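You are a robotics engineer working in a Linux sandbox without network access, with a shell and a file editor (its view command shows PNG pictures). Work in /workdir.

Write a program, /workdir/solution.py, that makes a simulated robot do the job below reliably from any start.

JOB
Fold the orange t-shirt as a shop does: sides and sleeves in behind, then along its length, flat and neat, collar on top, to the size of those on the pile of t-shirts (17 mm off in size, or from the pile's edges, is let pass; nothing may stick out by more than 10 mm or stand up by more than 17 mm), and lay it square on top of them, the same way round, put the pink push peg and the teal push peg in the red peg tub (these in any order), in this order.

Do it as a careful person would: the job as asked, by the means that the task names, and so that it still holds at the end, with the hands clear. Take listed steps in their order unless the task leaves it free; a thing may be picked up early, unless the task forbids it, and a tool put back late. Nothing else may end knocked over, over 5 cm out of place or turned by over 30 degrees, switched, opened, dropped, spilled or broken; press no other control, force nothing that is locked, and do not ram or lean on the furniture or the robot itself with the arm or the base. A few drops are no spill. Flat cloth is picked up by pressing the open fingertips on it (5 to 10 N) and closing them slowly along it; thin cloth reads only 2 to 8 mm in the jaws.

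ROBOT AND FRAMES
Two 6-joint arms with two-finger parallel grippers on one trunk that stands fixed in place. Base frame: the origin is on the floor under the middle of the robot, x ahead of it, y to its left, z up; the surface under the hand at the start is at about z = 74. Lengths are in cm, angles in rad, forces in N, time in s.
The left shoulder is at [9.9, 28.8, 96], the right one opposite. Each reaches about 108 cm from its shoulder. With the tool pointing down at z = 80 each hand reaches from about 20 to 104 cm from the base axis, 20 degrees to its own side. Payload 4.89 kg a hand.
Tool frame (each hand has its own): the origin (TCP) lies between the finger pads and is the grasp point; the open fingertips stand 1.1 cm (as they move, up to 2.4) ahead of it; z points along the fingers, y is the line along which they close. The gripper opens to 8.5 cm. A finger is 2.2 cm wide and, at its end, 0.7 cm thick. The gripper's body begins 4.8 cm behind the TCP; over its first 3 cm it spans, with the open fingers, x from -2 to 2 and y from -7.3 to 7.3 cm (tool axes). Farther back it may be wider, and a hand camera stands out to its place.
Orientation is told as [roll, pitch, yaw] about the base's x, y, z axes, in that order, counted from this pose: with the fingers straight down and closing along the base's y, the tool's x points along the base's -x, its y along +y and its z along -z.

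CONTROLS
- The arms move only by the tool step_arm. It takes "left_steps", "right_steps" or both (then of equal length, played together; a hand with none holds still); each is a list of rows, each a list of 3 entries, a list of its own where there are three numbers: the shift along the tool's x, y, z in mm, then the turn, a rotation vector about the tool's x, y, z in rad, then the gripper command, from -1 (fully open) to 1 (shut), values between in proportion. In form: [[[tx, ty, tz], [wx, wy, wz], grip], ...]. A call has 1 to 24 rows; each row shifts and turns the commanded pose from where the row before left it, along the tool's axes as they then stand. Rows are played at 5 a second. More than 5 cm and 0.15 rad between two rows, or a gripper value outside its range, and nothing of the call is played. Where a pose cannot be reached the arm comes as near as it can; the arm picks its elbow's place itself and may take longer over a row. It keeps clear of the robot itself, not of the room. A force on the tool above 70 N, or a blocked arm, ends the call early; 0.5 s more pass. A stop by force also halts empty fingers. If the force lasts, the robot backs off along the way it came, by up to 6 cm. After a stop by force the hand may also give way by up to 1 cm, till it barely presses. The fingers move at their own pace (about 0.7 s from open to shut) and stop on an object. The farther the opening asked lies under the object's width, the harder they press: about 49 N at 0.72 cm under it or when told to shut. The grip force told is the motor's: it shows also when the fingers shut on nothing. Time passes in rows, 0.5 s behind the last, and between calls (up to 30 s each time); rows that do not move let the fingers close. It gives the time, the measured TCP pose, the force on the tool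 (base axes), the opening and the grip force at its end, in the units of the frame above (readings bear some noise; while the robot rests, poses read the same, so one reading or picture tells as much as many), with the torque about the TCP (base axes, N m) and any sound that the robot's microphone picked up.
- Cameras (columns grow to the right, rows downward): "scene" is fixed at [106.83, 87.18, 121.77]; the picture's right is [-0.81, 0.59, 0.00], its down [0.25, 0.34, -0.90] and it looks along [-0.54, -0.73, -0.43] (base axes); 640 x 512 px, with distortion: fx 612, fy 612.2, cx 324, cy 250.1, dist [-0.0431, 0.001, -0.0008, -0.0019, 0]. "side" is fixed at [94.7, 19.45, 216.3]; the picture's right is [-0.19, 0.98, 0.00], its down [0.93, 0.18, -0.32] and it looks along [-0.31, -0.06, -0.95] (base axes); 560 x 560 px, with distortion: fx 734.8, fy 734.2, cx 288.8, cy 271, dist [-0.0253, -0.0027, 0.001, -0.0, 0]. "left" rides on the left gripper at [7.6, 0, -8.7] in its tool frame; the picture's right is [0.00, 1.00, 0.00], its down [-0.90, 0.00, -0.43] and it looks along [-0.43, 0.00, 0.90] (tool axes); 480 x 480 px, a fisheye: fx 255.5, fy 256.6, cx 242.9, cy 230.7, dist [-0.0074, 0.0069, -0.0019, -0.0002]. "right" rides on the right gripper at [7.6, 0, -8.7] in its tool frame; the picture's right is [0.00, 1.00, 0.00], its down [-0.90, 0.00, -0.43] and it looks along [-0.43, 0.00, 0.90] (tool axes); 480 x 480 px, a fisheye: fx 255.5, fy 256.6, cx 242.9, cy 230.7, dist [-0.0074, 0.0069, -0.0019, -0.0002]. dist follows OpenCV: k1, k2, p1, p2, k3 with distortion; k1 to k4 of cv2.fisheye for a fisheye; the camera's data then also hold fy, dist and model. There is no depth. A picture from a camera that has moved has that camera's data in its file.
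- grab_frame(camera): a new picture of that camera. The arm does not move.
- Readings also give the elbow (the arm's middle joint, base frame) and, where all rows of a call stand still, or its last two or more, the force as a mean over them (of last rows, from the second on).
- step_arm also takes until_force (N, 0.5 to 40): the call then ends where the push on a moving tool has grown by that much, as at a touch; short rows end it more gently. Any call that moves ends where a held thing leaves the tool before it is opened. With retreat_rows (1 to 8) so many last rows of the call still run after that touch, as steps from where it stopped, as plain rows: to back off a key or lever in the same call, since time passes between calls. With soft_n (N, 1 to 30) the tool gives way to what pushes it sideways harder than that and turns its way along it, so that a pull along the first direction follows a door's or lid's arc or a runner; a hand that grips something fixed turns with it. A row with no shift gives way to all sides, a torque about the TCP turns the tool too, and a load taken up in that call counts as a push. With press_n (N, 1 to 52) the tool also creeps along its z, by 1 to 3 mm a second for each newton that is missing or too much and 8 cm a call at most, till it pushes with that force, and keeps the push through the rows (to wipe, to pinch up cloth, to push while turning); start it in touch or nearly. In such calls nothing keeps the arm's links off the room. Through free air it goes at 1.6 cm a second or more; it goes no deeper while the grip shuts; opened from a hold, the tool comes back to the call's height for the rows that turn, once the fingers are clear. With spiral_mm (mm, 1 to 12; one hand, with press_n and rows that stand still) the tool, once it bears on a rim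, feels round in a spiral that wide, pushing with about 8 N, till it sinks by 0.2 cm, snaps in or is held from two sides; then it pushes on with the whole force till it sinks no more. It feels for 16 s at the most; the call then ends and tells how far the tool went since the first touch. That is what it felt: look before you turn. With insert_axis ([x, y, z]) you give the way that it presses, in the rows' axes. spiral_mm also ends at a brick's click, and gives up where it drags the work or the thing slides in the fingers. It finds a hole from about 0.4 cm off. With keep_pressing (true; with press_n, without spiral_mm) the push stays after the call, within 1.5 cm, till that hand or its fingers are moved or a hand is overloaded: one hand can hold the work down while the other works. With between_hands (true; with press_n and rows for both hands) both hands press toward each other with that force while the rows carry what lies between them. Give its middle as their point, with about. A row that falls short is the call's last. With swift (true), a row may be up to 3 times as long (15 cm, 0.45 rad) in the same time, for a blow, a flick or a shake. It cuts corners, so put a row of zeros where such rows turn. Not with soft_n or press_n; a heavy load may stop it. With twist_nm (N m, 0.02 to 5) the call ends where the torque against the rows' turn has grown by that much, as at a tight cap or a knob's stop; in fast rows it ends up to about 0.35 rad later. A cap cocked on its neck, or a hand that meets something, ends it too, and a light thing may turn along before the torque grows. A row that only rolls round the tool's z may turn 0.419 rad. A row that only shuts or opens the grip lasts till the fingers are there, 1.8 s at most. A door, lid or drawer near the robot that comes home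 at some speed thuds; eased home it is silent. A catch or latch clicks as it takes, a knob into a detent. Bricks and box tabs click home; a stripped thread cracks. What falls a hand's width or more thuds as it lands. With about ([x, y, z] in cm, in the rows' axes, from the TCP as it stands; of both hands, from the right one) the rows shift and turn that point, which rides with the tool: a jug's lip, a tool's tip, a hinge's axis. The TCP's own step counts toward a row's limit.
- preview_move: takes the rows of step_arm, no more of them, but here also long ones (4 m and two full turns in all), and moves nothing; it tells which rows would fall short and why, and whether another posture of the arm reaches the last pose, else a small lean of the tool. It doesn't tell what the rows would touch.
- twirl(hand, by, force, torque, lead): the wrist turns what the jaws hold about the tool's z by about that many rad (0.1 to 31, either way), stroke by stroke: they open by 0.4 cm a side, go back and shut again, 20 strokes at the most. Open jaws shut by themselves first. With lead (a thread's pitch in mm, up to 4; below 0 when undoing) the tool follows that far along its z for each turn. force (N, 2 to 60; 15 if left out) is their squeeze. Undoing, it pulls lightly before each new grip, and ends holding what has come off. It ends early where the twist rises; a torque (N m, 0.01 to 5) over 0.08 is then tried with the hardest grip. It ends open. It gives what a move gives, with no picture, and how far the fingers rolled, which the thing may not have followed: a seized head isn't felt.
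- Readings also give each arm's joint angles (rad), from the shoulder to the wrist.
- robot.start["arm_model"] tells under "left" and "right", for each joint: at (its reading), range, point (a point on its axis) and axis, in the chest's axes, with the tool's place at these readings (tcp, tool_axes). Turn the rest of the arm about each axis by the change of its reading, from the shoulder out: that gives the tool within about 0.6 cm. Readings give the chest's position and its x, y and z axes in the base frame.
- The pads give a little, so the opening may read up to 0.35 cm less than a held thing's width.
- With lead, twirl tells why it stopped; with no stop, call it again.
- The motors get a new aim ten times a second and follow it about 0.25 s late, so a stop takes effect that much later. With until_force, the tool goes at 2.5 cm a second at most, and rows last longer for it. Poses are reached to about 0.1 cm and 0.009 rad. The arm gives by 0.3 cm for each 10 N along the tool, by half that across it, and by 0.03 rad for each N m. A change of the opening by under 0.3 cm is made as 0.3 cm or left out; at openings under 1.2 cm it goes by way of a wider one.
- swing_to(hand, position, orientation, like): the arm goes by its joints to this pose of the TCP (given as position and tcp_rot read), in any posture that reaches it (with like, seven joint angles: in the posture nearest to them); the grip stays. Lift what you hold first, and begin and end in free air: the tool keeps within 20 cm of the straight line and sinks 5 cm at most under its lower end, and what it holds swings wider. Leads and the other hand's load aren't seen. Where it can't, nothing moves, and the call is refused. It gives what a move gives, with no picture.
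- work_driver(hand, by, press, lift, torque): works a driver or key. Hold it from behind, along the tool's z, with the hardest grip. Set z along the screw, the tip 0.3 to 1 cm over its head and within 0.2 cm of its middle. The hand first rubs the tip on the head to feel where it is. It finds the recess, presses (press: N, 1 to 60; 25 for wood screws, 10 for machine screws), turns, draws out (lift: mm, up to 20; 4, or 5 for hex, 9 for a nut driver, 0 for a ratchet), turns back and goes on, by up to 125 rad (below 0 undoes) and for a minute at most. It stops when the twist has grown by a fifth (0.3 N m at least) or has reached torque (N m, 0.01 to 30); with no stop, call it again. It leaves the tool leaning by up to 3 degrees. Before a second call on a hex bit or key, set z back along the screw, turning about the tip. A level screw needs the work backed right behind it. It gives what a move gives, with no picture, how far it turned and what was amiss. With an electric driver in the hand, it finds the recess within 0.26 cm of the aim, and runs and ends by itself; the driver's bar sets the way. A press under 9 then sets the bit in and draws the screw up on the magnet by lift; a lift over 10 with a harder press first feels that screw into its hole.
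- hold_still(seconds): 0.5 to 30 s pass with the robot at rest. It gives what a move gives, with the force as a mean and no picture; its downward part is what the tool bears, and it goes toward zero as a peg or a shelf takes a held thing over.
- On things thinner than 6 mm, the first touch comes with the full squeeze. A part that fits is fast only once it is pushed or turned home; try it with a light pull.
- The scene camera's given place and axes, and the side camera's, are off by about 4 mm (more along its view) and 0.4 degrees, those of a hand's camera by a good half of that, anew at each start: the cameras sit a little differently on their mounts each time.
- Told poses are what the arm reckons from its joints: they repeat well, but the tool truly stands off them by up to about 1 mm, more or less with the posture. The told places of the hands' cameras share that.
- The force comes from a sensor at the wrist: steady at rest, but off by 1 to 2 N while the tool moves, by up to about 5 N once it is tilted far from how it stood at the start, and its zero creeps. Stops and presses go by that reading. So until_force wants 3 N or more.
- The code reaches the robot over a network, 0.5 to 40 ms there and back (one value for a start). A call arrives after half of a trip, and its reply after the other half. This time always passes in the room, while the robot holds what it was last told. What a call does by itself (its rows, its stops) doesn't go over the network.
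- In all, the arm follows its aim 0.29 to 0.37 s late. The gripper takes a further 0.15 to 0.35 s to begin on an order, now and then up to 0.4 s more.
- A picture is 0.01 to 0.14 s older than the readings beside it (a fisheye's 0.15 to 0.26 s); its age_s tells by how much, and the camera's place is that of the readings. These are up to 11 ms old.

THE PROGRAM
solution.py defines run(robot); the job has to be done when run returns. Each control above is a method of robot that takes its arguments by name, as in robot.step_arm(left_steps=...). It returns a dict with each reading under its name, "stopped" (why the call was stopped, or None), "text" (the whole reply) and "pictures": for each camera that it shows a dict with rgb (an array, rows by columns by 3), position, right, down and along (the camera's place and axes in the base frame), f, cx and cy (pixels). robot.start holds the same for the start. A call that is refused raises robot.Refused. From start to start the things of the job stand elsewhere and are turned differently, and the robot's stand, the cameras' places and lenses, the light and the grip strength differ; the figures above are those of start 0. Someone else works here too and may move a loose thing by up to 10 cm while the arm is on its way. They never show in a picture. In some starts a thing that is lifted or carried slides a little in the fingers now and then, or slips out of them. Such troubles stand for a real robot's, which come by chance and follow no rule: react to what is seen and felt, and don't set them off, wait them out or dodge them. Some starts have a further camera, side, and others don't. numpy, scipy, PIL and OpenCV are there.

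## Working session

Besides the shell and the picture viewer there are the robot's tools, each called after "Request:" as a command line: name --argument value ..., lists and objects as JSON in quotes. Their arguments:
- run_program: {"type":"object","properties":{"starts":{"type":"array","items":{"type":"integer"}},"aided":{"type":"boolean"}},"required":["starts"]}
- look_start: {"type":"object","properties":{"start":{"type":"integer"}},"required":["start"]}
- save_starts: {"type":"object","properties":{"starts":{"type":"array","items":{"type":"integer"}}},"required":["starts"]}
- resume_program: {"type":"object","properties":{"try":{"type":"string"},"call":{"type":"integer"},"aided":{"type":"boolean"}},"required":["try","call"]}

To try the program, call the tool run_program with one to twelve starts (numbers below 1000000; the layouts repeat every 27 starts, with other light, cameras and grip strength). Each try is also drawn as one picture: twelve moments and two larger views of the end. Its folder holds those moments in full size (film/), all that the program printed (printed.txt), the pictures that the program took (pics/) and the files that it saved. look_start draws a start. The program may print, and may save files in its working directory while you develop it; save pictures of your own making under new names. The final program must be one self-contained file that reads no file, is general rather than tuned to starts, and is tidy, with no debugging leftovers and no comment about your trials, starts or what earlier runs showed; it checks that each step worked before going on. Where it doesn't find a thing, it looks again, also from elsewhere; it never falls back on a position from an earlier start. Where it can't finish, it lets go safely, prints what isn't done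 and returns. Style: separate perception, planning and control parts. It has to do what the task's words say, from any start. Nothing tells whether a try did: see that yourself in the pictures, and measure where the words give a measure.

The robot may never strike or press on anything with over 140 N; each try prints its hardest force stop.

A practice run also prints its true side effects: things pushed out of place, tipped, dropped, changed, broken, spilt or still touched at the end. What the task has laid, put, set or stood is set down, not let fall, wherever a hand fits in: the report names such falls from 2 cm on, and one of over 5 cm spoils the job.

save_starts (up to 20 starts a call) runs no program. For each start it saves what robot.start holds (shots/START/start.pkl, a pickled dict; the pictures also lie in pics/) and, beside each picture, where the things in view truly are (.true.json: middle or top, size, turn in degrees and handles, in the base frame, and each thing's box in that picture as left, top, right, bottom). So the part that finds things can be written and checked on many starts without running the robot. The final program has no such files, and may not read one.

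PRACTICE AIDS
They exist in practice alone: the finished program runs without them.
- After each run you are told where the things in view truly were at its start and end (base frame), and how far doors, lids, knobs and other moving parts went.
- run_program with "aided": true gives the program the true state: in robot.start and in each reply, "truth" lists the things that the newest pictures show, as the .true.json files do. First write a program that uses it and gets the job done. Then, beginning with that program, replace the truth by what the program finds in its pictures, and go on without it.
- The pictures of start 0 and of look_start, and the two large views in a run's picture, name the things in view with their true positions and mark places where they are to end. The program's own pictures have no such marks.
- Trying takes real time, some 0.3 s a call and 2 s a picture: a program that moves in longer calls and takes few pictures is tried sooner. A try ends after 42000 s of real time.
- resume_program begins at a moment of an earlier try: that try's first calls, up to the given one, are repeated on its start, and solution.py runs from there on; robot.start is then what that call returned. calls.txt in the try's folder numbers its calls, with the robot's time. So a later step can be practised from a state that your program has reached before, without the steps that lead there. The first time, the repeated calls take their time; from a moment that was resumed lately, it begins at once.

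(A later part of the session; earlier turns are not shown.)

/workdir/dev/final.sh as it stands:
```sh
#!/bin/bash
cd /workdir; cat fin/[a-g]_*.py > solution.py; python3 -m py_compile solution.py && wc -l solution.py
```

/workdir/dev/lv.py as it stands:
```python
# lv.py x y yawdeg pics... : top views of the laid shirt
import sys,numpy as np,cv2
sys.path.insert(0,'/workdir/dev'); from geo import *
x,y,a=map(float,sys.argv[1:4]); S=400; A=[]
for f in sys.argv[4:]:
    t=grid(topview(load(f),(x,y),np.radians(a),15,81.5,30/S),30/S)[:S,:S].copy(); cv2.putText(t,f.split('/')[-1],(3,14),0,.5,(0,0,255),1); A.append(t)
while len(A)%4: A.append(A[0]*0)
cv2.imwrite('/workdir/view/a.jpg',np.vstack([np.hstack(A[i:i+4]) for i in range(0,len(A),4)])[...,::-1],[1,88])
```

View /workdir/view/a.jpg

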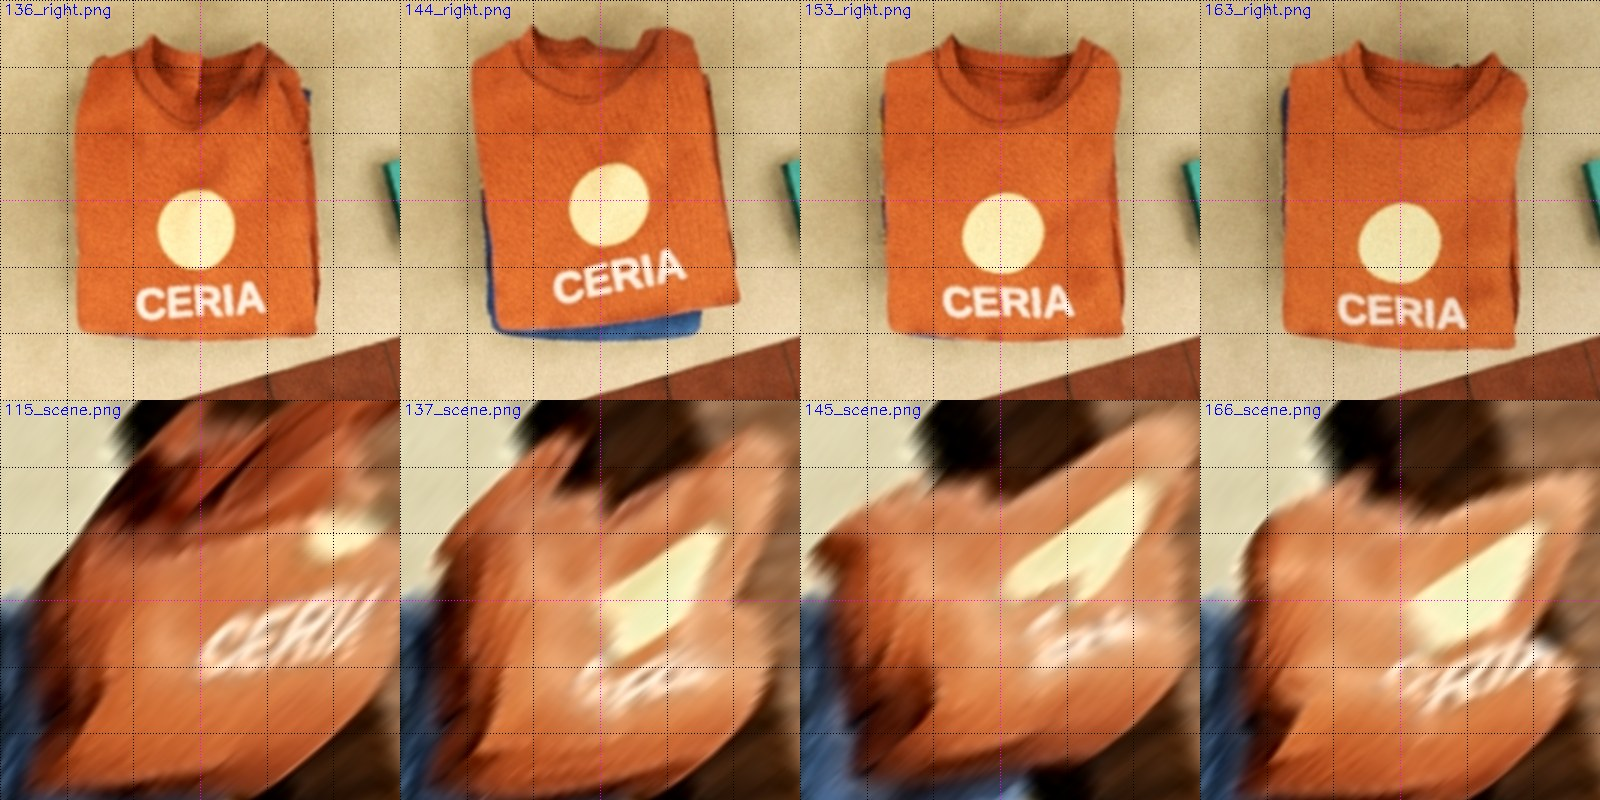

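```bash
cd /workdir; ls -l --time-style=full-iso solution.py runs/025_start1042/{film.png,log.txt,x_m0_scene.png,x_end_scene.png}
```

```text
-rw-r--r-- 1 agent agent 1362407 1970-01-01 00:00:00.000000000 +0000 runs/025_start1042/film.png
-rw-r--r-- 1 agent agent    2583 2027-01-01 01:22:55.799698720 +0000 runs/025_start1042/log.txt
-rw-r--r-- 1 agent agent  434244 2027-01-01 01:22:55.799698720 +0000 runs/025_start1042/x_end_scene.png
-rw-r--r-- 1 agent agent  433743 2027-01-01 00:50:57.359617803 +0000 runs/025_start1042/x_m0_scene.png
-rw-r--r-- 1 agent agent   75654 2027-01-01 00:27:01.843153120 +0000 solution.py
```

Request:
resume_program --try "024_start1051" --call 65 --aided true

```text
start 1051: the program ran to its end; ended at 241 s after 56 calls; force stops 0; side effects: kaos pile was pushed out of place; picture: runs/026_start1051/film.png
truly, at the start (base frame, cm): orange t-shirt middle [70.6, 2.0, 74.2], its own corners (two of the hem, then the upper outer ends) [[45.1, 14.8, 74.2], [50.3, -18.1, 74.2], [85.9, -21.1, 74.3], [78.0, 28.7, 74.3]], the middle of its top edge [90.6, 5.2, 74.2], 100% lying open; pink push peg middle [64.9, 44.3, 74.8], turned 128.0 degrees; red peg tub top [59.6, 26.4, 74.4], turned -89.0 degrees; teal push peg middle [48.1, -37.8, 74.8], turned 18.0 degrees; red peg tub middle [59.6, 26.4, 76.5], turned -89.0 degrees; folded blue t-shirt middle [68.7, -42.5, 79.2], turned -93.0 degrees; folded yellow t-shirt middle [69.2, -42.2, 77.1], turned -92.0 degrees; folded green t-shirt middle [68.6, -43.0, 75.0], turned -95.0 degrees
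truly, at the end (base frame, cm): orange t-shirt middle [61.5, -40.5, 81.3], its own corners (two of the hem, then the upper outer ends) [[69.2, -39.6, 80.9], [70.1, -46.6, 81.0], [62.0, -37.5, 81.2], [66.1, -46.1, 81.7]], the middle of its top edge [73.2, -41.8, 80.4], 28% lying open; pink push peg middle [64.9, 44.3, 74.8], turned 128.0 degrees; red peg tub top [59.6, 26.4, 74.4], turned -89.0 degrees; teal push peg middle [49.1, -15.0, 74.8], turned 0.0 degrees; folded blue t-shirt middle [62.5, -41.7, 79.2], turned -86.0 degrees; folded yellow t-shirt middle [63.2, -40.8, 77.1], turned -85.0 degrees; folded green t-shirt middle [62.7, -41.5, 75.0], turned -88.0 degrees; red peg tub middle [59.6, 26.4, 76.5], turned -89.0 degrees
```

```bash
cd /workdir; cat runs/026_start1051/log.txt; ls runs/026_start1051/pics/*right.png; python3 dev/lv.py 62.3 -41.2 3 $(ls runs/026_start1051/pics/*right.png | tail -4)
```

```text
1051
depth 18.42739278845326
# m0 own [[0.0, 0.8, 1.3], [-0.5, -6.2, 2.4], [6.8, 2.5, 1.2], [2.4, -6.5, 0.5]] cor [[18.4, -9.7, 1.5], [17.1, 8.9, 1.3], [-3.5, 7.6, -1.6], [-2.8, -9.7, -0.2]] neck [-2.7, -1.9, -3.2] mid [7.9, -0.8, 1.1] top 4.2 0.28
grip 1 [0.85, 0.6] [[4.7, -0.1, 5.7], [1.1, 0.0, 2.6]]
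# g1 own [[0.6, 0.7, 2.2], [0.2, -6.5, 2.1], [6.1, 3.1, 1.2], [2.8, -5.8, 0.4]] cor [[18.7, -8.0, 1.6], [15.5, 10.4, 1.4], [-1.1, 7.6, 3.2], [-0.8, -9.0, 3.0]] neck [-0.5, -1.5, 0.3] mid [7.6, -0.1, 1.2] top 3.9 0.25
# laid own [[7.0, 1.5, 0.7], [7.2, -5.5, 0.6], [-0.1, 4.4, 1.6], [3.3, -4.6, 1.7]] cor [[11.1, 7.5, 0.6], [-8.6, 11.9, 0.0], [-12.1, -6.3, 0.8], [5.9, -9.6, 1.0]] neck [10.2, -1.5, 0.4] mid [-0.9, 1.4, 1.2] top 3.9 0.28
laid [0.58 1.39] [22.68 22.52] 18.678220722639466
# i2 own [[7.1, 1.7, 0.7], [7.1, -5.5, 0.7], [-0.1, 4.4, 0.9], [3.2, -4.5, 1.6]] cor [[11.5, 7.8, 0.0], [-8.8, 12.2, -0.4], [-12.1, -6.0, 0.7], [9.4, -7.8, 1.2]] neck [10.4, -1.3, 0.2] mid [-0.8, 1.5, 1.1] top 2.7 0.28
laid [0.56 1.33] [22.7  22.53] 18.977460724820144
# i3 own [[7.1, 1.7, 0.7], [7.0, -5.5, 0.8], [-0.1, 4.4, 0.9], [3.0, -4.6, 1.5]] cor [[11.3, 8.0, -0.5], [-8.8, 12.2, -0.4], [-12.1, -6.0, 0.7], [9.2, -7.9, 1.2]] neck [10.5, -1.2, 0.2] mid [-0.8, 1.5, 1.0] top 2.7 0.29
laid [0.09 0.19] [22.32 22.39] 18.784200640186715
# i4 own [[6.3, 1.3, 0.7], [7.2, -5.6, 0.8], [-1.0, 3.4, 1.0], [3.2, -5.2, 1.5]] cor [[9.6, 8.6, 0.2], [-10.7, 9.9, 0.4], [-11.5, -8.1, 0.7], [9.7, -8.0, 1.2]] neck [10.3, -0.8, 0.2] mid [-1.4, 0.4, 1.1] top 2.9 0.28
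# end own [[6.3, 1.3, 0.7], [7.2, -5.6, 0.8], [-1.0, 3.4, 1.0], [3.2, -5.2, 1.5]] cor [[9.6, 8.6, 0.2], [-10.7, 9.9, 0.4], [-11.5, -8.1, 0.7], [9.7, -8.0, 1.2]] neck [10.3, -0.8, 0.2] mid [-1.4, 0.4, 1.1] top 2.9 0.28
runs/026_start1051/pics/085_right.png
runs/026_start1051/pics/087_right.png
runs/026_start1051/pics/097_right.png
runs/026_start1051/pics/103_right.png
runs/026_start1051/pics/129_right.png
runs/026_start1051/pics/137_right.png
runs/026_start1051/pics/147_right.png
```

View /workdir/view/a.jpg

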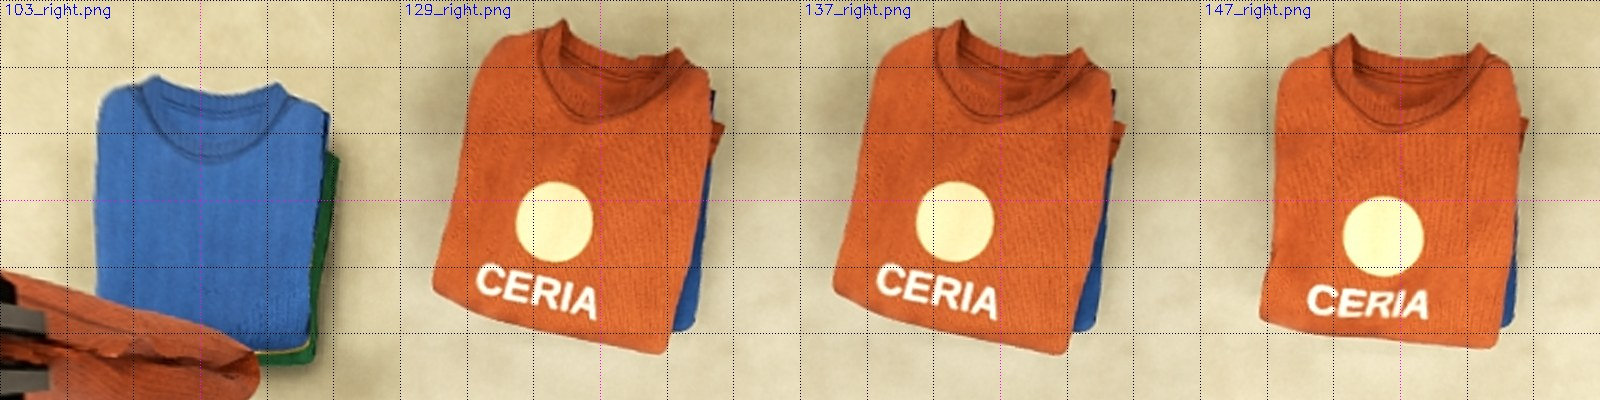

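```bash
cd /workdir; dev/final.sh; cp solution.py dev/old/final_b.py; nproc; (timeout 550 python3 dev/fake3.py 0 1 2 3 4 5 6 7 8 9 10 11 12 13 > /tmp/f1.txt 2>&1 &  timeout 550 python3 dev/fake3.py 14 15 16 17 18 19 20 21 22 23 24 25 26 > /tmp/f2.txt 2>&1; wait); cut -c1-220 /tmp/f1.txt /tmp/f2.txt
```

```text
1471 solution.py
2
0 t204 calls 89 pics 31 stage 4 pile 0.0 pegs [[0.0, -1.9], [-0.0, 1.9]] [] 8s
1 t262 calls 113 pics 44 stage 4 pile 0.5 pegs [[0.0, -1.9], [0.0, 1.9]] [] 10s
2 t242 calls 108 pics 40 stage 4 pile 1.1 pegs [[0.0, -1.9], [0.0, 1.9]] [] 9s
3 t259 calls 119 pics 45 stage 4 pile 0.7 pegs [[-0.0, -1.9], [0.0, 1.9]] [] 10s
4 t261 calls 115 pics 42 stage 4 pile 0.8 pegs [[0.0, -1.9], [0.0, 1.9]] [] 12s
5 t210 calls 88 pics 31 stage 4 pile 0.0 pegs [[-0.0, -1.9], [0.1, 1.9]] [] 8s
6 t248 calls 110 pics 42 stage 4 pile 0.5 pegs [[0.0, -1.9], [0.0, 1.9]] [] 9s
7 t229 calls 97 pics 36 stage 4 pile 0.6 pegs [[0.0, -1.9], [-0.0, 1.9]] [] 8s
8 t256 calls 111 pics 41 stage 4 pile 1.0 pegs [[0.0, 1.9], [0.0, -1.9]] [] 9s
9 t261 calls 116 pics 42 stage 4 pile 0.8 pegs [[-0.0, -1.9], [-0.0, 1.9]] [] 10s
10 t291 calls 137 pics 54 stage 4 pile 0.8 pegs [[0.0, 1.9], [-0.0, -1.9]] [] 12s
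11 t259 calls 115 pics 44 stage 4 pile 0.7 pegs [[0.0, 1.9], [0.0, -1.9]] [] 12s
12 t242 calls 107 pics 39 stage 4 pile 0.5 pegs [[-0.0, -1.9], [0.0, 1.9]] [] 8s
13 t250 calls 107 pics 39 stage 4 pile 0.4 pegs [[0.0, -1.9], [-0.0, 1.9]] [] 9s
14 t261 calls 116 pics 42 stage 4 pile 0.7 pegs [[0.0, -1.9], [0.0, 1.9]] [] 10s
15 t243 calls 108 pics 39 stage 4 pile 0.6 pegs [[-0.0, -1.9], [-0.0, 1.9]] ['pile high'] 9s
16 t257 calls 119 pics 45 stage 4 pile 0.6 pegs [[0.0, -1.9], [0.0, 1.9]] [] 10s
17 t266 calls 119 pics 45 stage 4 pile 0.5 pegs [[-0.0, -1.9], [-0.0, 1.9]] [] 10s
18 t258 calls 118 pics 45 stage 4 pile 0.7 pegs [[0.0, -1.9], [0.0, 1.9]] [] 9s
19 t224 calls 98 pics 38 stage 4 pile 0.9 pegs [[0.1, -1.9], [0.0, 1.9]] [] 8s
20 t240 calls 109 pics 40 stage 4 pile 0.0 pegs [[-0.0, -1.9], [-0.0, 1.9]] [] 8s
21 t253 calls 116 pics 42 stage 4 pile 0.7 pegs [[0.0, 1.9], [0.0, -1.9]] [] 9s
22 t262 calls 119 pics 45 stage 4 pile 0.9 pegs [[0.0, 1.9], [-0.0, -1.8]] [] 12s
23 t253 calls 119 pics 45 stage 4 pile 0.5 pegs [[0.0, 1.9], [0.0, -1.9]] [] 10s
24 t252 calls 111 pics 42 stage 4 pile 0.9 pegs [[0.1, 1.9], [0.0, -1.9]] [] 11s
25 t237 calls 107 pics 39 stage 4 pile 0.6 pegs [[-0.0, 1.9], [0.0, -1.9]] [] 8s
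26 t246 calls 106 pics 39 stage 4 pile 0.8 pegs [[-0.0, -1.9], [-0.0, 1.9]] [] 9s
```

```bash
cd /workdir; SOL=/workdir/dev/old/final_a.py python3 dev/fake3.py 15 | cut -c1-200; grep -n "log\|CASES\|truth" solution.py | head
```

```text
15 t242 calls 108 pics 39 stage 4 pile 0.5 pegs [[0.0, -1.9], [-0.0, 1.9]] ['pile high'] 9s
227:        for pixels in picture.blobs(cv2.morphologyEx(mask.astype(np.uint8), cv2.MORPH_CLOSE, np.ones((5, 5), np.uint8))):
247:    mask = cv2.morphologyEx(picture.mask(kind.colours, edge).astype(np.uint8), cv2.MORPH_OPEN, np.ones((3, 3), np.uint8)) > 0
```

Request:
run_program --starts '[1069,1057,1070,1078,1055,1058,1061,1066,1068,1072,1076,1079]'

```text
start 1069: the program ran to its end; ended at 322 s after 164 calls; force stops 0; side effects: none; picture: runs/027_start1069/film.png
truly, at the start (base frame, cm): orange t-shirt middle [79.8, 11.9, 74.2], its own corners (two of the hem, then the upper outer ends) [[55.0, 26.1, 74.2], [58.5, -7.0, 74.2], [93.8, -11.9, 74.3], [88.6, 38.2, 74.3]], the middle of its top edge [100.0, 14.1, 74.2], 100% lying open; pink push peg middle [63.7, 55.8, 74.8], turned -126.0 degrees; red peg tub top [80.5, 47.1, 74.4], turned -121.0 degrees; teal push peg middle [68.4, -16.8, 74.8], turned -146.0 degrees; red peg tub middle [80.5, 47.1, 76.5], turned -121.0 degrees; folded blue t-shirt middle [79.4, -33.8, 79.2], turned -108.0 degrees; folded yellow t-shirt middle [79.9, -33.7, 77.1], turned -107.0 degrees; folded green t-shirt middle [79.2, -34.0, 75.0], turned -109.0 degrees
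truly, at the end (base frame, cm): orange t-shirt middle [78.3, -33.9, 81.2], its own corners (two of the hem, then the upper outer ends) [[88.0, -34.7, 81.0], [84.0, -39.8, 81.6], [82.9, -32.0, 81.2], [79.5, -40.5, 81.8]], the middle of its top edge [89.1, -38.1, 80.3], 29% lying open; pink push peg middle [79.1, 47.8, 75.2], turned -121.0 degrees; red peg tub top [80.5, 47.1, 74.4], turned -121.0 degrees; teal push peg middle [82.1, 45.4, 75.2], turned -120.0 degrees; red peg tub middle [80.5, 47.1, 76.5], turned -121.0 degrees; folded blue t-shirt middle [78.8, -33.4, 79.2], turned -110.0 degrees; folded yellow t-shirt middle [79.4, -33.2, 77.1], turned -109.0 degrees; folded green t-shirt middle [79.1, -33.6, 75.0], turned -111.0 degrees

start 1057: the program ran to its end; ended at 330 s after 155 calls; force stops 0; side effects: none; picture: runs/027_start1057/film.png
truly, at the start (base frame, cm): orange t-shirt middle [84.6, -8.6, 74.2], its own corners (two of the hem, then the upper outer ends) [[58.9, 3.8, 74.2], [64.7, -29.0, 74.2], [100.2, -31.5, 74.3], [91.5, 18.2, 74.3]], the middle of its top edge [104.6, -5.1, 74.2], 100% lying open; pink push peg middle [70.5, 17.0, 74.8], turned 79.0 degrees; red peg tub top [75.7, 36.3, 74.4], turned -118.0 degrees; teal push peg middle [61.2, -39.6, 74.8], turned 18.0 degrees; red peg tub middle [75.7, 36.3, 76.5], turned -118.0 degrees; folded blue t-shirt middle [83.0, -45.6, 79.2], turned -105.0 degrees; folded yellow t-shirt middle [83.6, -45.7, 77.1], turned -103.0 degrees; folded green t-shirt middle [82.9, -46.0, 75.0], turned -106.0 degrees
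truly, at the end (base frame, cm): orange t-shirt middle [79.4, -43.9, 81.4], its own corners (two of the hem, then the upper outer ends) [[88.0, -43.6, 81.2], [85.4, -48.7, 81.5], [82.0, -37.7, 81.3], [81.8, -49.3, 82.1]], the middle of its top edge [90.1, -48.1, 80.5], 27% lying open; pink push peg middle [73.9, 37.7, 75.2], turned -123.0 degrees; red peg tub top [75.7, 36.4, 74.4], turned -118.0 degrees; teal push peg middle [77.6, 35.9, 75.2], turned 61.0 degrees; folded blue t-shirt middle [80.3, -44.6, 79.2], turned -103.0 degrees; folded yellow t-shirt middle [80.8, -44.8, 77.1], turned -102.0 degrees; red peg tub middle [75.7, 36.4, 76.5], turned -118.0 degrees; folded green t-shirt middle [80.4, -44.6, 75.0], turned -104.0 degrees

start 1070: the program ran to its end; ended at 348 s after 171 calls; force stops 0; side effects: none; picture: runs/027_start1070/film.png
truly, at the start (base frame, cm): orange t-shirt middle [83.6, 10.1, 74.2], its own corners (two of the hem, then the upper outer ends) [[58.6, 23.8, 74.2], [62.7, -9.3, 74.2], [98.1, -13.6, 74.3], [91.9, 36.5, 74.3]], the middle of its top edge [103.7, 12.5, 74.2], 100% lying open; pink push peg middle [66.5, 52.4, 74.8], turned -91.0 degrees; red peg tub top [77.3, 46.5, 74.4], turned -94.0 degrees; teal push peg middle [66.5, -18.8, 74.8], turned 10.0 degrees; folded blue t-shirt middle [73.8, -36.4, 79.2], turned -92.0 degrees; folded yellow t-shirt middle [74.4, -36.0, 77.1], turned -91.0 degrees; folded green t-shirt middle [73.8, -36.8, 75.0], turned -94.0 degrees; red peg tub middle [77.3, 46.5, 76.5], turned -94.0 degrees
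truly, at the end (base frame, cm): orange t-shirt middle [72.6, -36.7, 81.4], its own corners (two of the hem, then the upper outer ends) [[81.4, -35.3, 80.9], [80.5, -37.7, 81.5], [75.6, -34.4, 81.6], [75.4, -42.7, 82.6]], the middle of its top edge [83.7, -38.0, 80.4], 26% lying open; pink push peg middle [74.6, 46.6, 75.2], turned -94.0 degrees; red peg tub top [76.9, 46.5, 74.4], turned -94.0 degrees; teal push peg middle [78.5, 46.7, 75.2], turned 86.0 degrees; folded blue t-shirt middle [74.0, -36.3, 79.2], turned -93.0 degrees; red peg tub middle [76.9, 46.5, 76.5], turned -94.0 degrees; folded yellow t-shirt middle [74.5, -36.0, 77.1], turned -92.0 degrees; folded green t-shirt middle [74.0, -36.6, 75.0], turned -94.0 degrees

start 1078: the program ran to its end; ended at 311 s after 142 calls; force stops 0; side effects: none; picture: runs/027_start1078/film.png
truly, at the start (base frame, cm): orange t-shirt middle [70.6, 2.0, 74.2], its own corners (two of the hem, then the upper outer ends) [[45.1, 14.8, 74.2], [50.3, -18.1, 74.2], [85.9, -21.1, 74.3], [78.0, 28.7, 74.3]], the middle of its top edge [90.6, 5.2, 74.2], 100% lying open; pink push peg middle [64.9, 44.3, 74.8], turned 128.0 degrees; red peg tub top [59.6, 26.4, 74.4], turned -89.0 degrees; teal push peg middle [48.1, -37.8, 74.8], turned 18.0 degrees; red peg tub middle [59.6, 26.4, 76.5], turned -89.0 degrees; folded blue t-shirt middle [68.7, -42.5, 79.2], turned -93.0 degrees; folded yellow t-shirt middle [69.2, -42.2, 77.1], turned -92.0 degrees; folded green t-shirt middle [68.6, -43.0, 75.0], turned -95.0 degrees
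truly, at the end (base frame, cm): orange t-shirt middle [67.4, -42.6, 81.3], its own corners (two of the hem, then the upper outer ends) [[75.5, -41.1, 81.0], [75.1, -45.5, 81.1], [69.6, -39.0, 81.7], [71.9, -47.7, 81.5]], the middle of its top edge [78.9, -43.7, 80.4], 28% lying open; pink push peg middle [61.2, 26.0, 75.2], turned 91.0 degrees; red peg tub top [59.6, 26.3, 74.4], turned -89.0 degrees; teal push peg middle [57.4, 26.5, 75.2], turned -90.0 degrees; folded blue t-shirt middle [67.7, -42.3, 79.2], turned -91.0 degrees; folded yellow t-shirt middle [68.3, -41.9, 77.1], turned -90.0 degrees; folded green t-shirt middle [67.8, -42.3, 75.0], turned -92.0 degrees; red peg tub middle [59.6, 26.3, 76.5], turned -89.0 degrees

start 1055: the program ran to its end; ended at 335 s after 161 calls; force stops 0; side effects: none; picture: runs/027_start1055/film.png
truly, at the start (base frame, cm): orange t-shirt middle [68.9, -13.9, 74.2], its own corners (two of the hem, then the upper outer ends) [[44.7, 1.1, 74.2], [47.0, -32.1, 74.2], [82.1, -38.2, 74.3], [78.6, 12.1, 74.3]], the middle of its top edge [89.1, -12.5, 74.2], 100% lying open; pink push peg middle [53.2, 23.7, 74.8], turned -131.0 degrees; red peg tub top [73.1, 31.5, 74.4], turned -103.0 degrees; teal push peg middle [51.4, -42.7, 74.8], turned 15.0 degrees; folded blue t-shirt middle [74.0, -50.4, 79.2], turned -116.0 degrees; red peg tub middle [73.1, 31.5, 76.5], turned -103.0 degrees; folded yellow t-shirt middle [74.5, -49.8, 77.1], turned -115.0 degrees; folded green t-shirt middle [73.7, -50.1, 75.0], turned -118.0 degrees
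truly, at the end (base frame, cm): orange t-shirt middle [72.8, -48.2, 81.3], its own corners (two of the hem, then the upper outer ends) [[80.8, -48.6, 80.7], [76.1, -54.6, 81.5], [75.7, -44.7, 81.5], [75.2, -54.6, 82.2]], the middle of its top edge [84.4, -52.7, 80.2], 29% lying open; pink push peg middle [71.3, 31.8, 75.2], turned -103.0 degrees; red peg tub top [73.1, 31.5, 74.4], turned -103.0 degrees; teal push peg middle [75.3, 31.8, 75.2], turned 77.0 degrees; folded blue t-shirt middle [73.5, -48.4, 79.2], turned -109.0 degrees; folded yellow t-shirt middle [74.0, -48.3, 77.1], turned -108.0 degrees; folded green t-shirt middle [73.5, -48.2, 75.0], turned -110.0 degrees; red peg tub middle [73.1, 31.5, 76.5], turned -103.0 degrees

start 1058: the program ran to its end; ended at 272 s after 127 calls; force stops 0; side effects: none; picture: runs/027_start1058/film.png
truly, at the start (base frame, cm): orange t-shirt middle [68.6, 5.1, 74.2], its own corners (two of the hem, then the upper outer ends) [[43.6, 18.8, 74.2], [47.6, -14.3, 74.2], [83.1, -18.6, 74.3], [76.9, 31.5, 74.3]], the middle of its top edge [88.7, 7.5, 74.2], 100% lying open; pink push peg middle [56.0, 49.1, 74.8], turned -80.0 degrees; red peg tub top [77.9, 42.5, 74.4], turned -104.0 degrees; teal push peg middle [64.8, -17.4, 74.8], turned -157.0 degrees; red peg tub middle [77.9, 42.5, 76.5], turned -104.0 degrees; folded blue t-shirt middle [65.6, -40.3, 79.2], turned -60.0 degrees; folded yellow t-shirt middle [65.8, -40.1, 77.1], turned -59.0 degrees; folded green t-shirt middle [65.6, -40.9, 75.0], turned -62.0 degrees
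truly, at the end (base frame, cm): orange t-shirt middle [65.0, -40.5, 81.3], its own corners (two of the hem, then the upper outer ends) [[71.2, -32.5, 81.6], [73.7, -36.8, 81.3], [64.9, -33.5, 81.8], [66.8, -44.7, 81.6]], the middle of its top edge [74.7, -35.1, 80.4], 27% lying open; pink push peg middle [76.1, 43.6, 75.2], turned 77.0 degrees; red peg tub top [77.9, 42.5, 74.4], turned -104.0 degrees; teal push peg middle [79.6, 41.9, 75.2], turned -104.0 degrees; folded blue t-shirt middle [65.6, -40.3, 79.2], turned -61.0 degrees; folded yellow t-shirt middle [65.8, -40.1, 77.1], turned -59.0 degrees; folded green t-shirt middle [65.6, -40.9, 75.0], turned -62.0 degrees; red peg tub middle [77.9, 42.5, 76.5], turned -104.0 degrees

start 1061: the program ran to its end; ended at 312 s after 152 calls; force stops 0; side effects: none; picture: runs/027_start1061/film.png
truly, at the start (base frame, cm): orange t-shirt middle [78.6, 5.1, 74.2], its own corners (two of the hem, then the upper outer ends) [[53.6, 18.8, 74.2], [57.6, -14.3, 74.2], [93.1, -18.6, 74.3], [86.9, 31.5, 74.3]], the middle of its top edge [98.7, 7.5, 74.2], 100% lying open; pink push peg middle [61.7, 38.4, 74.8], turned 156.0 degrees; red peg tub top [76.6, 45.1, 74.4], turned -90.0 degrees; teal push peg middle [61.8, -27.9, 74.8], turned -18.0 degrees; red peg tub middle [76.6, 45.1, 76.5], turned -90.0 degrees; folded blue t-shirt middle [87.2, -34.3, 79.2], turned -83.0 degrees; folded yellow t-shirt middle [87.9, -33.2, 77.1], turned -81.0 degrees; folded green t-shirt middle [87.4, -34.0, 75.0], turned -84.0 degrees
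truly, at the end (base frame, cm): orange t-shirt middle [85.2, -34.6, 81.3], its own corners (two of the hem, then the upper outer ends) [[94.6, -33.5, 81.1], [93.4, -39.6, 81.5], [85.8, -30.4, 81.2], [88.8, -40.4, 82.0]], the middle of its top edge [97.0, -34.8, 80.6], 30% lying open; pink push peg middle [78.5, 44.8, 75.2], turned -89.0 degrees; red peg tub top [76.6, 45.1, 74.4], turned -90.0 degrees; teal push peg middle [74.8, 44.9, 75.2], turned 89.0 degrees; red peg tub middle [76.6, 45.1, 76.5], turned -90.0 degrees

start 1066: the program ran to its end; ended at 303 s after 146 calls; force stops 0; side effects: none; picture: runs/027_start1066/film.png
truly, at the start (base frame, cm): orange t-shirt middle [73.6, 0.1, 74.2], its own corners (two of the hem, then the upper outer ends) [[48.6, 13.8, 74.2], [52.6, -19.3, 74.2], [88.1, -23.6, 74.3], [81.9, 26.5, 74.3]], the middle of its top edge [93.7, 2.5, 74.2], 100% lying open; pink push peg middle [65.1, 23.0, 74.8], turned 18.0 degrees; red peg tub top [73.7, 40.9, 74.4], turned -101.0 degrees; teal push peg middle [58.5, -38.5, 74.8], turned 85.0 degrees; red peg tub middle [73.7, 40.9, 76.5], turned -101.0 degrees; folded blue t-shirt middle [76.8, -43.2, 79.2], turned -59.0 degrees; folded yellow t-shirt middle [76.9, -43.0, 77.1], turned -58.0 degrees; folded green t-shirt middle [76.8, -43.8, 75.0], turned -61.0 degrees
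truly, at the end (base frame, cm): orange t-shirt middle [75.3, -43.6, 81.3], its own corners (two of the hem, then the upper outer ends) [[81.7, -37.6, 81.2], [84.7, -42.3, 81.3], [73.1, -39.8, 81.8], [81.4, -46.1, 81.7]], the middle of its top edge [85.5, -39.6, 80.4], 28% lying open; pink push peg middle [71.7, 41.4, 75.2], turned 79.0 degrees; red peg tub top [73.7, 40.9, 74.4], turned -101.0 degrees; teal push peg middle [75.4, 40.4, 75.2], turned 79.0 degrees; folded blue t-shirt middle [76.2, -43.2, 79.2], turned -61.0 degrees; folded yellow t-shirt middle [76.4, -43.0, 77.1], turned -60.0 degrees; red peg tub middle [73.7, 40.9, 76.5], turned -101.0 degrees; folded green t-shirt middle [76.0, -43.3, 75.0], turned -61.0 degrees

start 1068: the program ran to its end; ended at 326 s after 157 calls; force stops 0; side effects: none; picture: runs/027_start1068/film.png
truly, at the start (base frame, cm): orange t-shirt middle [73.6, 5.1, 74.2], its own corners (two of the hem, then the upper outer ends) [[48.6, 18.8, 74.2], [52.6, -14.3, 74.2], [88.1, -18.6, 74.3], [81.9, 31.5, 74.3]], the middle of its top edge [93.7, 7.5, 74.2], 100% lying open; pink push peg middle [61.6, 30.7, 74.8], turned -121.0 degrees; red peg tub top [80.1, 47.1, 74.4], turned -94.0 degrees; teal push peg middle [53.8, -20.4, 74.8], turned 40.0 degrees; red peg tub middle [80.1, 47.1, 76.5], turned -94.0 degrees; folded blue t-shirt middle [71.7, -39.3, 79.2], turned -103.0 degrees; folded yellow t-shirt middle [72.2, -39.5, 77.1], turned -102.0 degrees; folded green t-shirt middle [71.5, -39.8, 75.0], turned -105.0 degrees
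truly, at the end (base frame, cm): orange t-shirt middle [69.6, -38.2, 81.4], its own corners (two of the hem, then the upper outer ends) [[77.6, -38.0, 81.4], [75.0, -40.9, 81.1], [74.9, -33.7, 81.7], [71.3, -44.5, 81.2]], the middle of its top edge [81.7, -39.0, 80.3], 27% lying open; pink push peg middle [78.3, 46.7, 75.2], turned -95.0 degrees; red peg tub top [80.1, 47.1, 74.4], turned -94.0 degrees; teal push peg middle [82.1, 45.8, 75.2], turned -94.0 degrees; folded blue t-shirt middle [70.3, -38.6, 79.2], turned -100.0 degrees; folded yellow t-shirt middle [70.9, -38.9, 77.1], turned -99.0 degrees; folded green t-shirt middle [70.3, -39.2, 75.0], turned -102.0 degrees; red peg tub middle [80.1, 47.1, 76.5], turned -94.0 degrees

start 1072: the program ran to its end; ended at 271 s after 134 calls; force stops 0; side effects: none; picture: runs/027_start1072/film.png
truly, at the start (base frame, cm): orange t-shirt middle [78.0, 1.5, 74.2], its own corners (two of the hem, then the upper outer ends) [[52.1, 13.4, 74.2], [58.5, -19.3, 74.2], [93.9, -21.1, 74.2], [84.5, 28.5, 74.3]], the middle of its top edge [97.9, 5.4, 74.2], 100% lying open; pink push peg middle [51.2, 44.2, 74.8], turned -146.0 degrees; red peg tub top [67.1, 40.5, 74.4], turned -119.0 degrees; teal push peg middle [56.7, -41.9, 74.8], turned 52.0 degrees; folded blue t-shirt middle [80.9, -38.6, 79.2], turned -87.0 degrees; folded yellow t-shirt middle [81.6, -37.8, 77.1], turned -86.0 degrees; folded green t-shirt middle [81.1, -38.6, 75.0], turned -89.0 degrees; red peg tub middle [67.1, 40.5, 76.5], turned -119.0 degrees
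truly, at the end (base frame, cm): orange t-shirt middle [79.5, -37.7, 81.3], its own corners (two of the hem, then the upper outer ends) [[88.3, -34.8, 81.0], [88.6, -39.9, 81.0], [81.2, -33.0, 81.1], [83.5, -42.4, 81.6]], the middle of its top edge [91.4, -38.1, 80.4], 28% lying open; pink push peg middle [65.8, 41.4, 75.2], turned -119.0 degrees; red peg tub top [67.6, 40.3, 74.4], turned -119.0 degrees; teal push peg middle [68.6, 39.2, 75.2], turned -119.0 degrees; red peg tub middle [67.6, 40.3, 76.5], turned -119.0 degrees; folded blue t-shirt middle [80.0, -37.8, 79.2], turned -86.0 degrees; folded yellow t-shirt middle [80.8, -36.8, 77.1], turned -85.0 degrees; folded green t-shirt middle [80.4, -36.9, 75.0], turned -86.0 degrees

start 1076: the program ran to its end; ended at 324 s after 158 calls; force stops 0; side effects: none; picture: runs/027_start1076/film.png
truly, at the start (base frame, cm): orange t-shirt middle [74.3, 12.0, 74.2], its own corners (two of the hem, then the upper outer ends) [[49.8, 26.6, 74.2], [52.7, -6.6, 74.2], [87.9, -12.1, 74.3], [83.5, 38.2, 74.3]], the middle of its top edge [94.5, 13.8, 74.2], 100% lying open; pink push peg middle [54.7, 45.2, 74.8], turned 177.0 degrees; red peg tub top [73.6, 48.6, 74.4], turned -53.0 degrees; teal push peg middle [61.0, -16.6, 74.8], turned -178.0 degrees; red peg tub middle [73.6, 48.6, 76.5], turned -53.0 degrees
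truly, at the end (base frame, cm): orange t-shirt middle [76.5, -34.3, 81.3], its own corners (two of the hem, then the upper outer ends) [[83.6, -34.3, 81.2], [83.5, -37.9, 81.2], [79.4, -32.1, 81.1], [79.5, -40.4, 81.6]], the middle of its top edge [87.4, -37.4, 80.5], 27% lying open; pink push peg middle [75.1, 49.4, 75.2], turned 128.0 degrees; red peg tub top [73.6, 48.6, 74.4], turned -53.0 degrees; teal push peg middle [72.0, 47.2, 75.2], turned 128.0 degrees; red peg tub middle [73.6, 48.6, 76.5], turned -53.0 degrees; folded blue t-shirt middle [77.4, -34.5, 79.2], turned -98.0 degrees; folded yellow t-shirt middle [78.1, -34.7, 77.1], turned -97.0 degrees; folded green t-shirt middle [77.8, -35.3, 75.0], turned -100.0 degrees

start 1079: the program ran to its end; ended at 345 s after 165 calls; force stops 0; side effects: none; picture: runs/027_start1079/film.png
truly, at the start (base frame, cm): orange t-shirt middle [70.6, -13.0, 74.2], its own corners (two of the hem, then the upper outer ends) [[46.4, 2.0, 74.2], [48.7, -31.2, 74.2], [83.8, -37.3, 74.3], [80.3, 13.0, 74.3]], the middle of its top edge [90.8, -11.6, 74.2], 100% lying open; pink push peg middle [47.5, 28.0, 74.8], turned -21.0 degrees; red peg tub top [70.3, 28.8, 74.4], turned -90.0 degrees; teal push peg middle [49.5, -45.0, 74.8], turned 74.0 degrees; red peg tub middle [70.3, 28.8, 76.5], turned -90.0 degrees; folded blue t-shirt middle [68.1, -55.5, 79.2], turned -77.0 degrees; folded yellow t-shirt middle [68.7, -54.6, 77.1], turned -76.0 degrees; folded green t-shirt middle [68.3, -55.1, 75.0], turned -78.0 degrees
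truly, at the end (base frame, cm): orange t-shirt middle [66.4, -54.9, 81.3], its own corners (two of the hem, then the upper outer ends) [[74.9, -49.7, 81.5], [75.0, -56.0, 81.5], [68.5, -48.3, 82.2], [68.2, -59.8, 81.1]], the middle of its top edge [77.5, -51.8, 80.5], 28% lying open; pink push peg middle [72.8, 28.8, 75.2], turned -90.0 degrees; red peg tub top [70.3, 28.8, 74.4], turned -90.0 degrees; teal push peg middle [68.8, 28.6, 75.2], turned -90.0 degrees; folded blue t-shirt middle [67.3, -55.0, 79.2], turned -76.0 degrees; folded yellow t-shirt middle [67.8, -54.0, 77.1], turned -75.0 degrees; folded green t-shirt middle [67.5, -54.1, 75.0], turned -77.0 degrees; red peg tub middle [70.3, 28.8, 76.5], turned -90.0 degrees
```

```bash
cd /workdir; cmp solution.py dev/old/final_b.py && echo same; for d in runs/027_*; do echo "$d: $(cat $d/printed.txt)"; done; python3 dev/ver.py 027 2>&1 | tail -20
```

```text
same
runs/027_start1055: 
runs/027_start1057: 
runs/027_start1058: 
runs/027_start1061: 
runs/027_start1066: 
runs/027_start1068: 
runs/027_start1069: 
runs/027_start1070: 
runs/027_start1072: 
runs/027_start1076: 
runs/027_start1078: 
runs/027_start1079: 
1055 scoops 1 ['086_left'] looks 4 | 146 at [0.5 0. ] -0 len [23.3 22.6] w [19.4 17.5] box u -11.0..12.7 v -9.5..9.7
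1057 scoops 1 ['071_right'] looks 4 | 137 at [0.2 0.4] 1 len [22.  21.2] w [18.7 17.7] box u -10.7..11.6 v -9.0..9.8
1058 scoops 1 ['062_left'] looks 3 | 116 at [ 0.1 -0. ] -1 len [21.7 21.8] w [18.9 18. ] box u -10.6..11.6 v -9.5..9.6
1061 scoops 1 ['084_right'] looks 2 | 126 at [ 0.1 -0. ] -2 len [22.8 22. ] w [20.  18.1] box u -11.7..12.3 v -9.7..10.4
1066 scoops 1 ['086_right'] looks 2 | 128 at [0.1 0.3] 1 len [22.7 21.8] w [18.9 18.3] box u -11.3..12.0 v -9.3..9.9
1068 scoops 1 ['085_left'] looks 3 | 139 at [0.3 0.2] -2 len [22.3 22.5] w [17.6 18. ] box u -11.0..12.0 v -9.0..9.4
1069 scoops 1 ['085_left'] looks 2 | 127 at [ 0.4 -0.7] -1 len [21.6 21.8] w [18.3 18.9] box u -10.3..11.9 v -10.5..8.8
1070 scoops 1 ['084_left'] looks 3 | 134 at [-0.2 -0.2] 1 len [21.9 21.2] w [18.2 17.3] box u -11.1..11.3 v -9.6..8.8
1072 scoops 1 ['068_right'] looks 2 | 111 at [0.6 0.1] 1 len [22.2 21.3] w [19.2 17.6] box u -10.5..12.3 v -9.4..9.6
1076 scoops 1 ['101_right'] looks 2 | 142 at [0.5 0.1] -1 len [22.1 21.5] w [18.6 17.2] box u -10.7..12.1 v -9.1..9.3
1078 scoops 1 ['070_left'] looks 3 | 122 at [ 0.6 -0. ] -1 len [22.7 22.5] w [18.5 18.4] box u -10.6..12.6 v -9.7..9.4
1079 scoops 2 ['088_right', '100_left'] looks 3 | 150 at [0.3 0.2] -3 len [21.3 21.7] w [18.6 17.8] box u -10.5..11.9 v -9.1..9.9
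```

View /workdir/view/a.jpg

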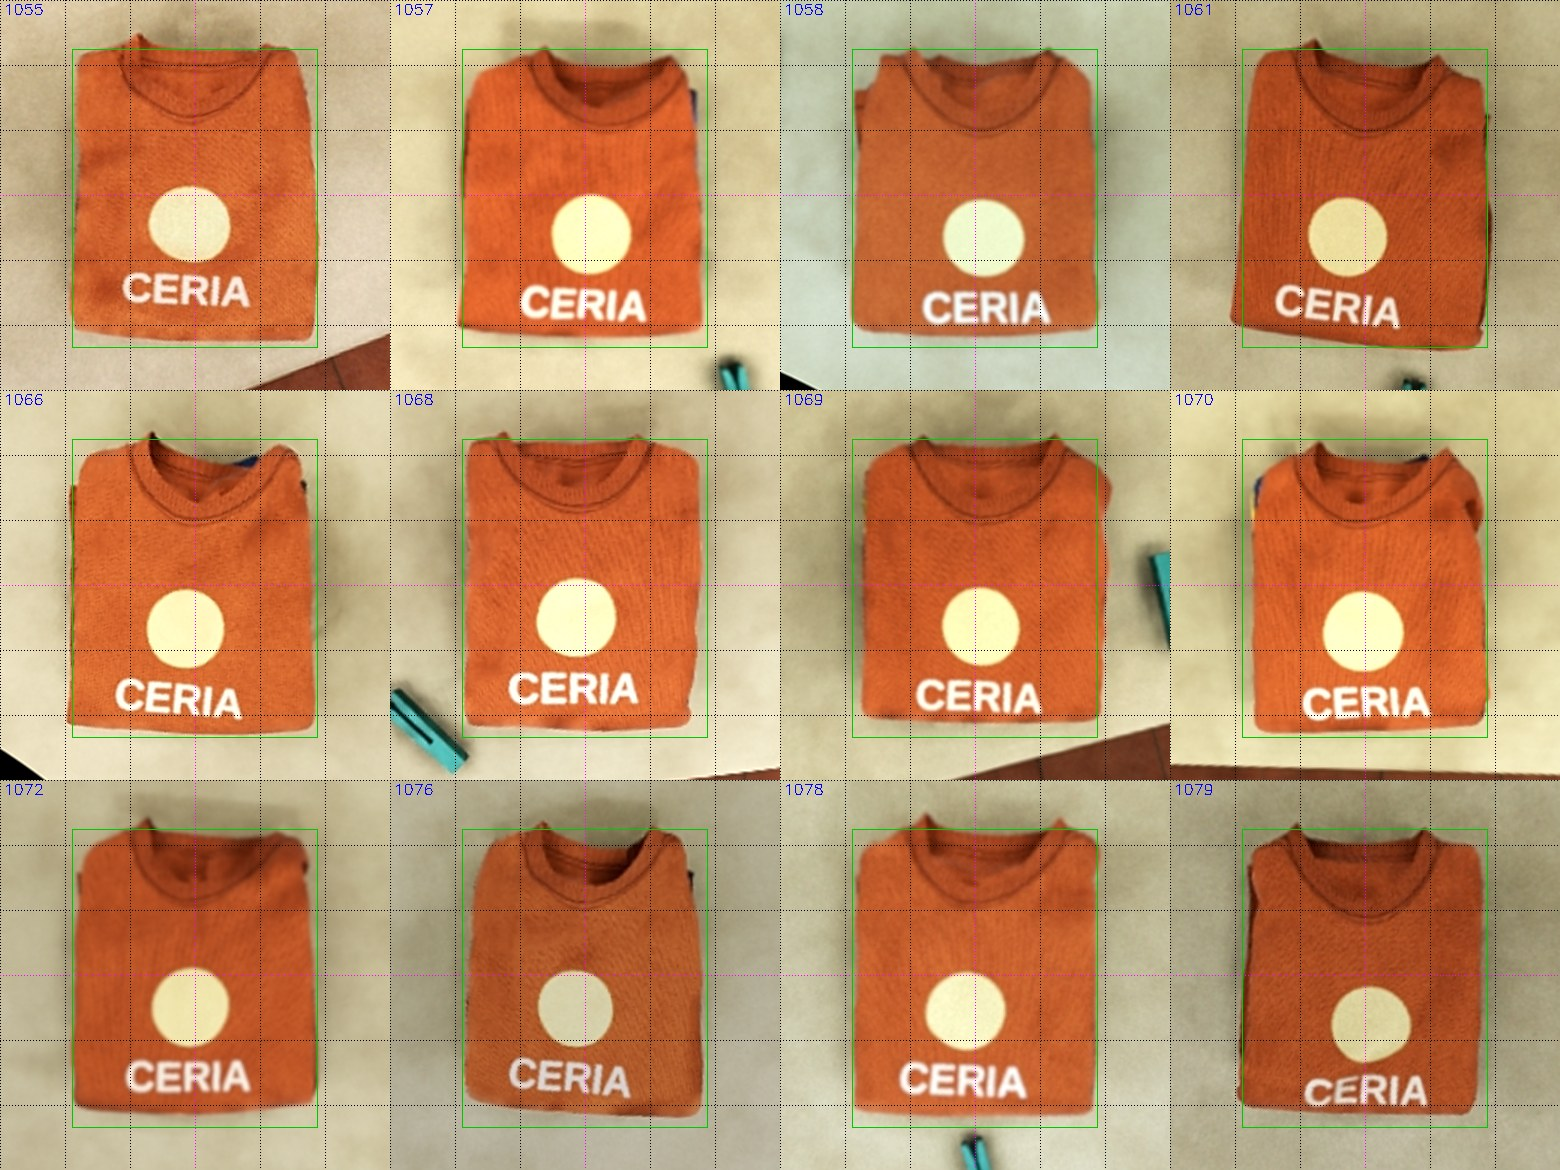

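```bash
cd /workdir; cat dev/end.py; ls runs/027_start1070/film; python3 -c "
import cv2;print(cv2.imread('runs/027_start1070/film.png').shape)"; ls runs/027_start1070/pics | grep png | tail -24 | tr '\n' ' '
```

```text
# end.py run start:x,y ... : crop of the last film frame round the pile, with marks 3.7 cm over the pile's top
import sys,glob; sys.path.insert(0,'/workdir/dev'); from geo import *
ims=[]
for a in sys.argv[2:]:
    s,p=a.split(':'); x,y,yaw=map(float,p.split(',')); d=f'/workdir/runs/{sys.argv[1]}_start{s}'; c=load(d+'/pics/000_scene.png'); im=cv2.imread(sorted(glob.glob(d+'/film/*'))[-1]); q=im.shape[1]/c['rgb'].shape[1]
    px,py,_=project(c,[x,y,81]); dist=np.linalg.norm(np.array([x,y,81])-c['position']); k=390/(36*c['f']/dist)
    im=cv2.warpAffine(im,np.array([[k/q,0,195-k*px],[0,k/q,130-k*py]]),(390,260),flags=cv2.INTER_CUBIC); a=np.radians(yaw+90); U=np.array([np.cos(a),np.sin(a)]); V=np.array([-U[1],U[0]])
    for z,col in ((80.2,(255,255,0)),(83.9,(0,255,0))):
        u,v,_=project(c,[[*((x,y)+i*11.45*U+j*9.45*V),z] for i,j in ((1,1),(1,-1),(-1,-1),(-1,1))]); cv2.polylines(im,[np.int32(np.c_[195+k*(u-px),130+k*(v-py)])],True,col,1)
    cv2.putText(im,s,(3,14),0,.5,(0,0,255),1); ims.append(im)
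while len(ims)%4: ims.append(ims[0]*0)
cv2.imwrite('/workdir/view/a.jpg',np.vstack([np.hstack(ims[i:i+4]) for i in range(0,len(ims),4)]),[1,90])
00_0s.png
01_17s.png
02_38s.png
03_78s.png
04_97s.png
05_118s.png
06_145s.png
07_171s.png
08_205s.png
09_257s.png
10_307s.png
11_348s.png
(1000, 1280, 3)
134_right.png 136_right.png 139_right.png 143_right.png 145_left.png 146_left.png 149_left.png 152_left.png 157_left.png 162_left.png 163_left.png 165_left.png 166_left.png 168_right.png 170_right.png 174_right.png 183_right.png 185_left.png 186_left.png 188_right.png 191_left.png 197_left.png 203_left.png 204_left.png 
```

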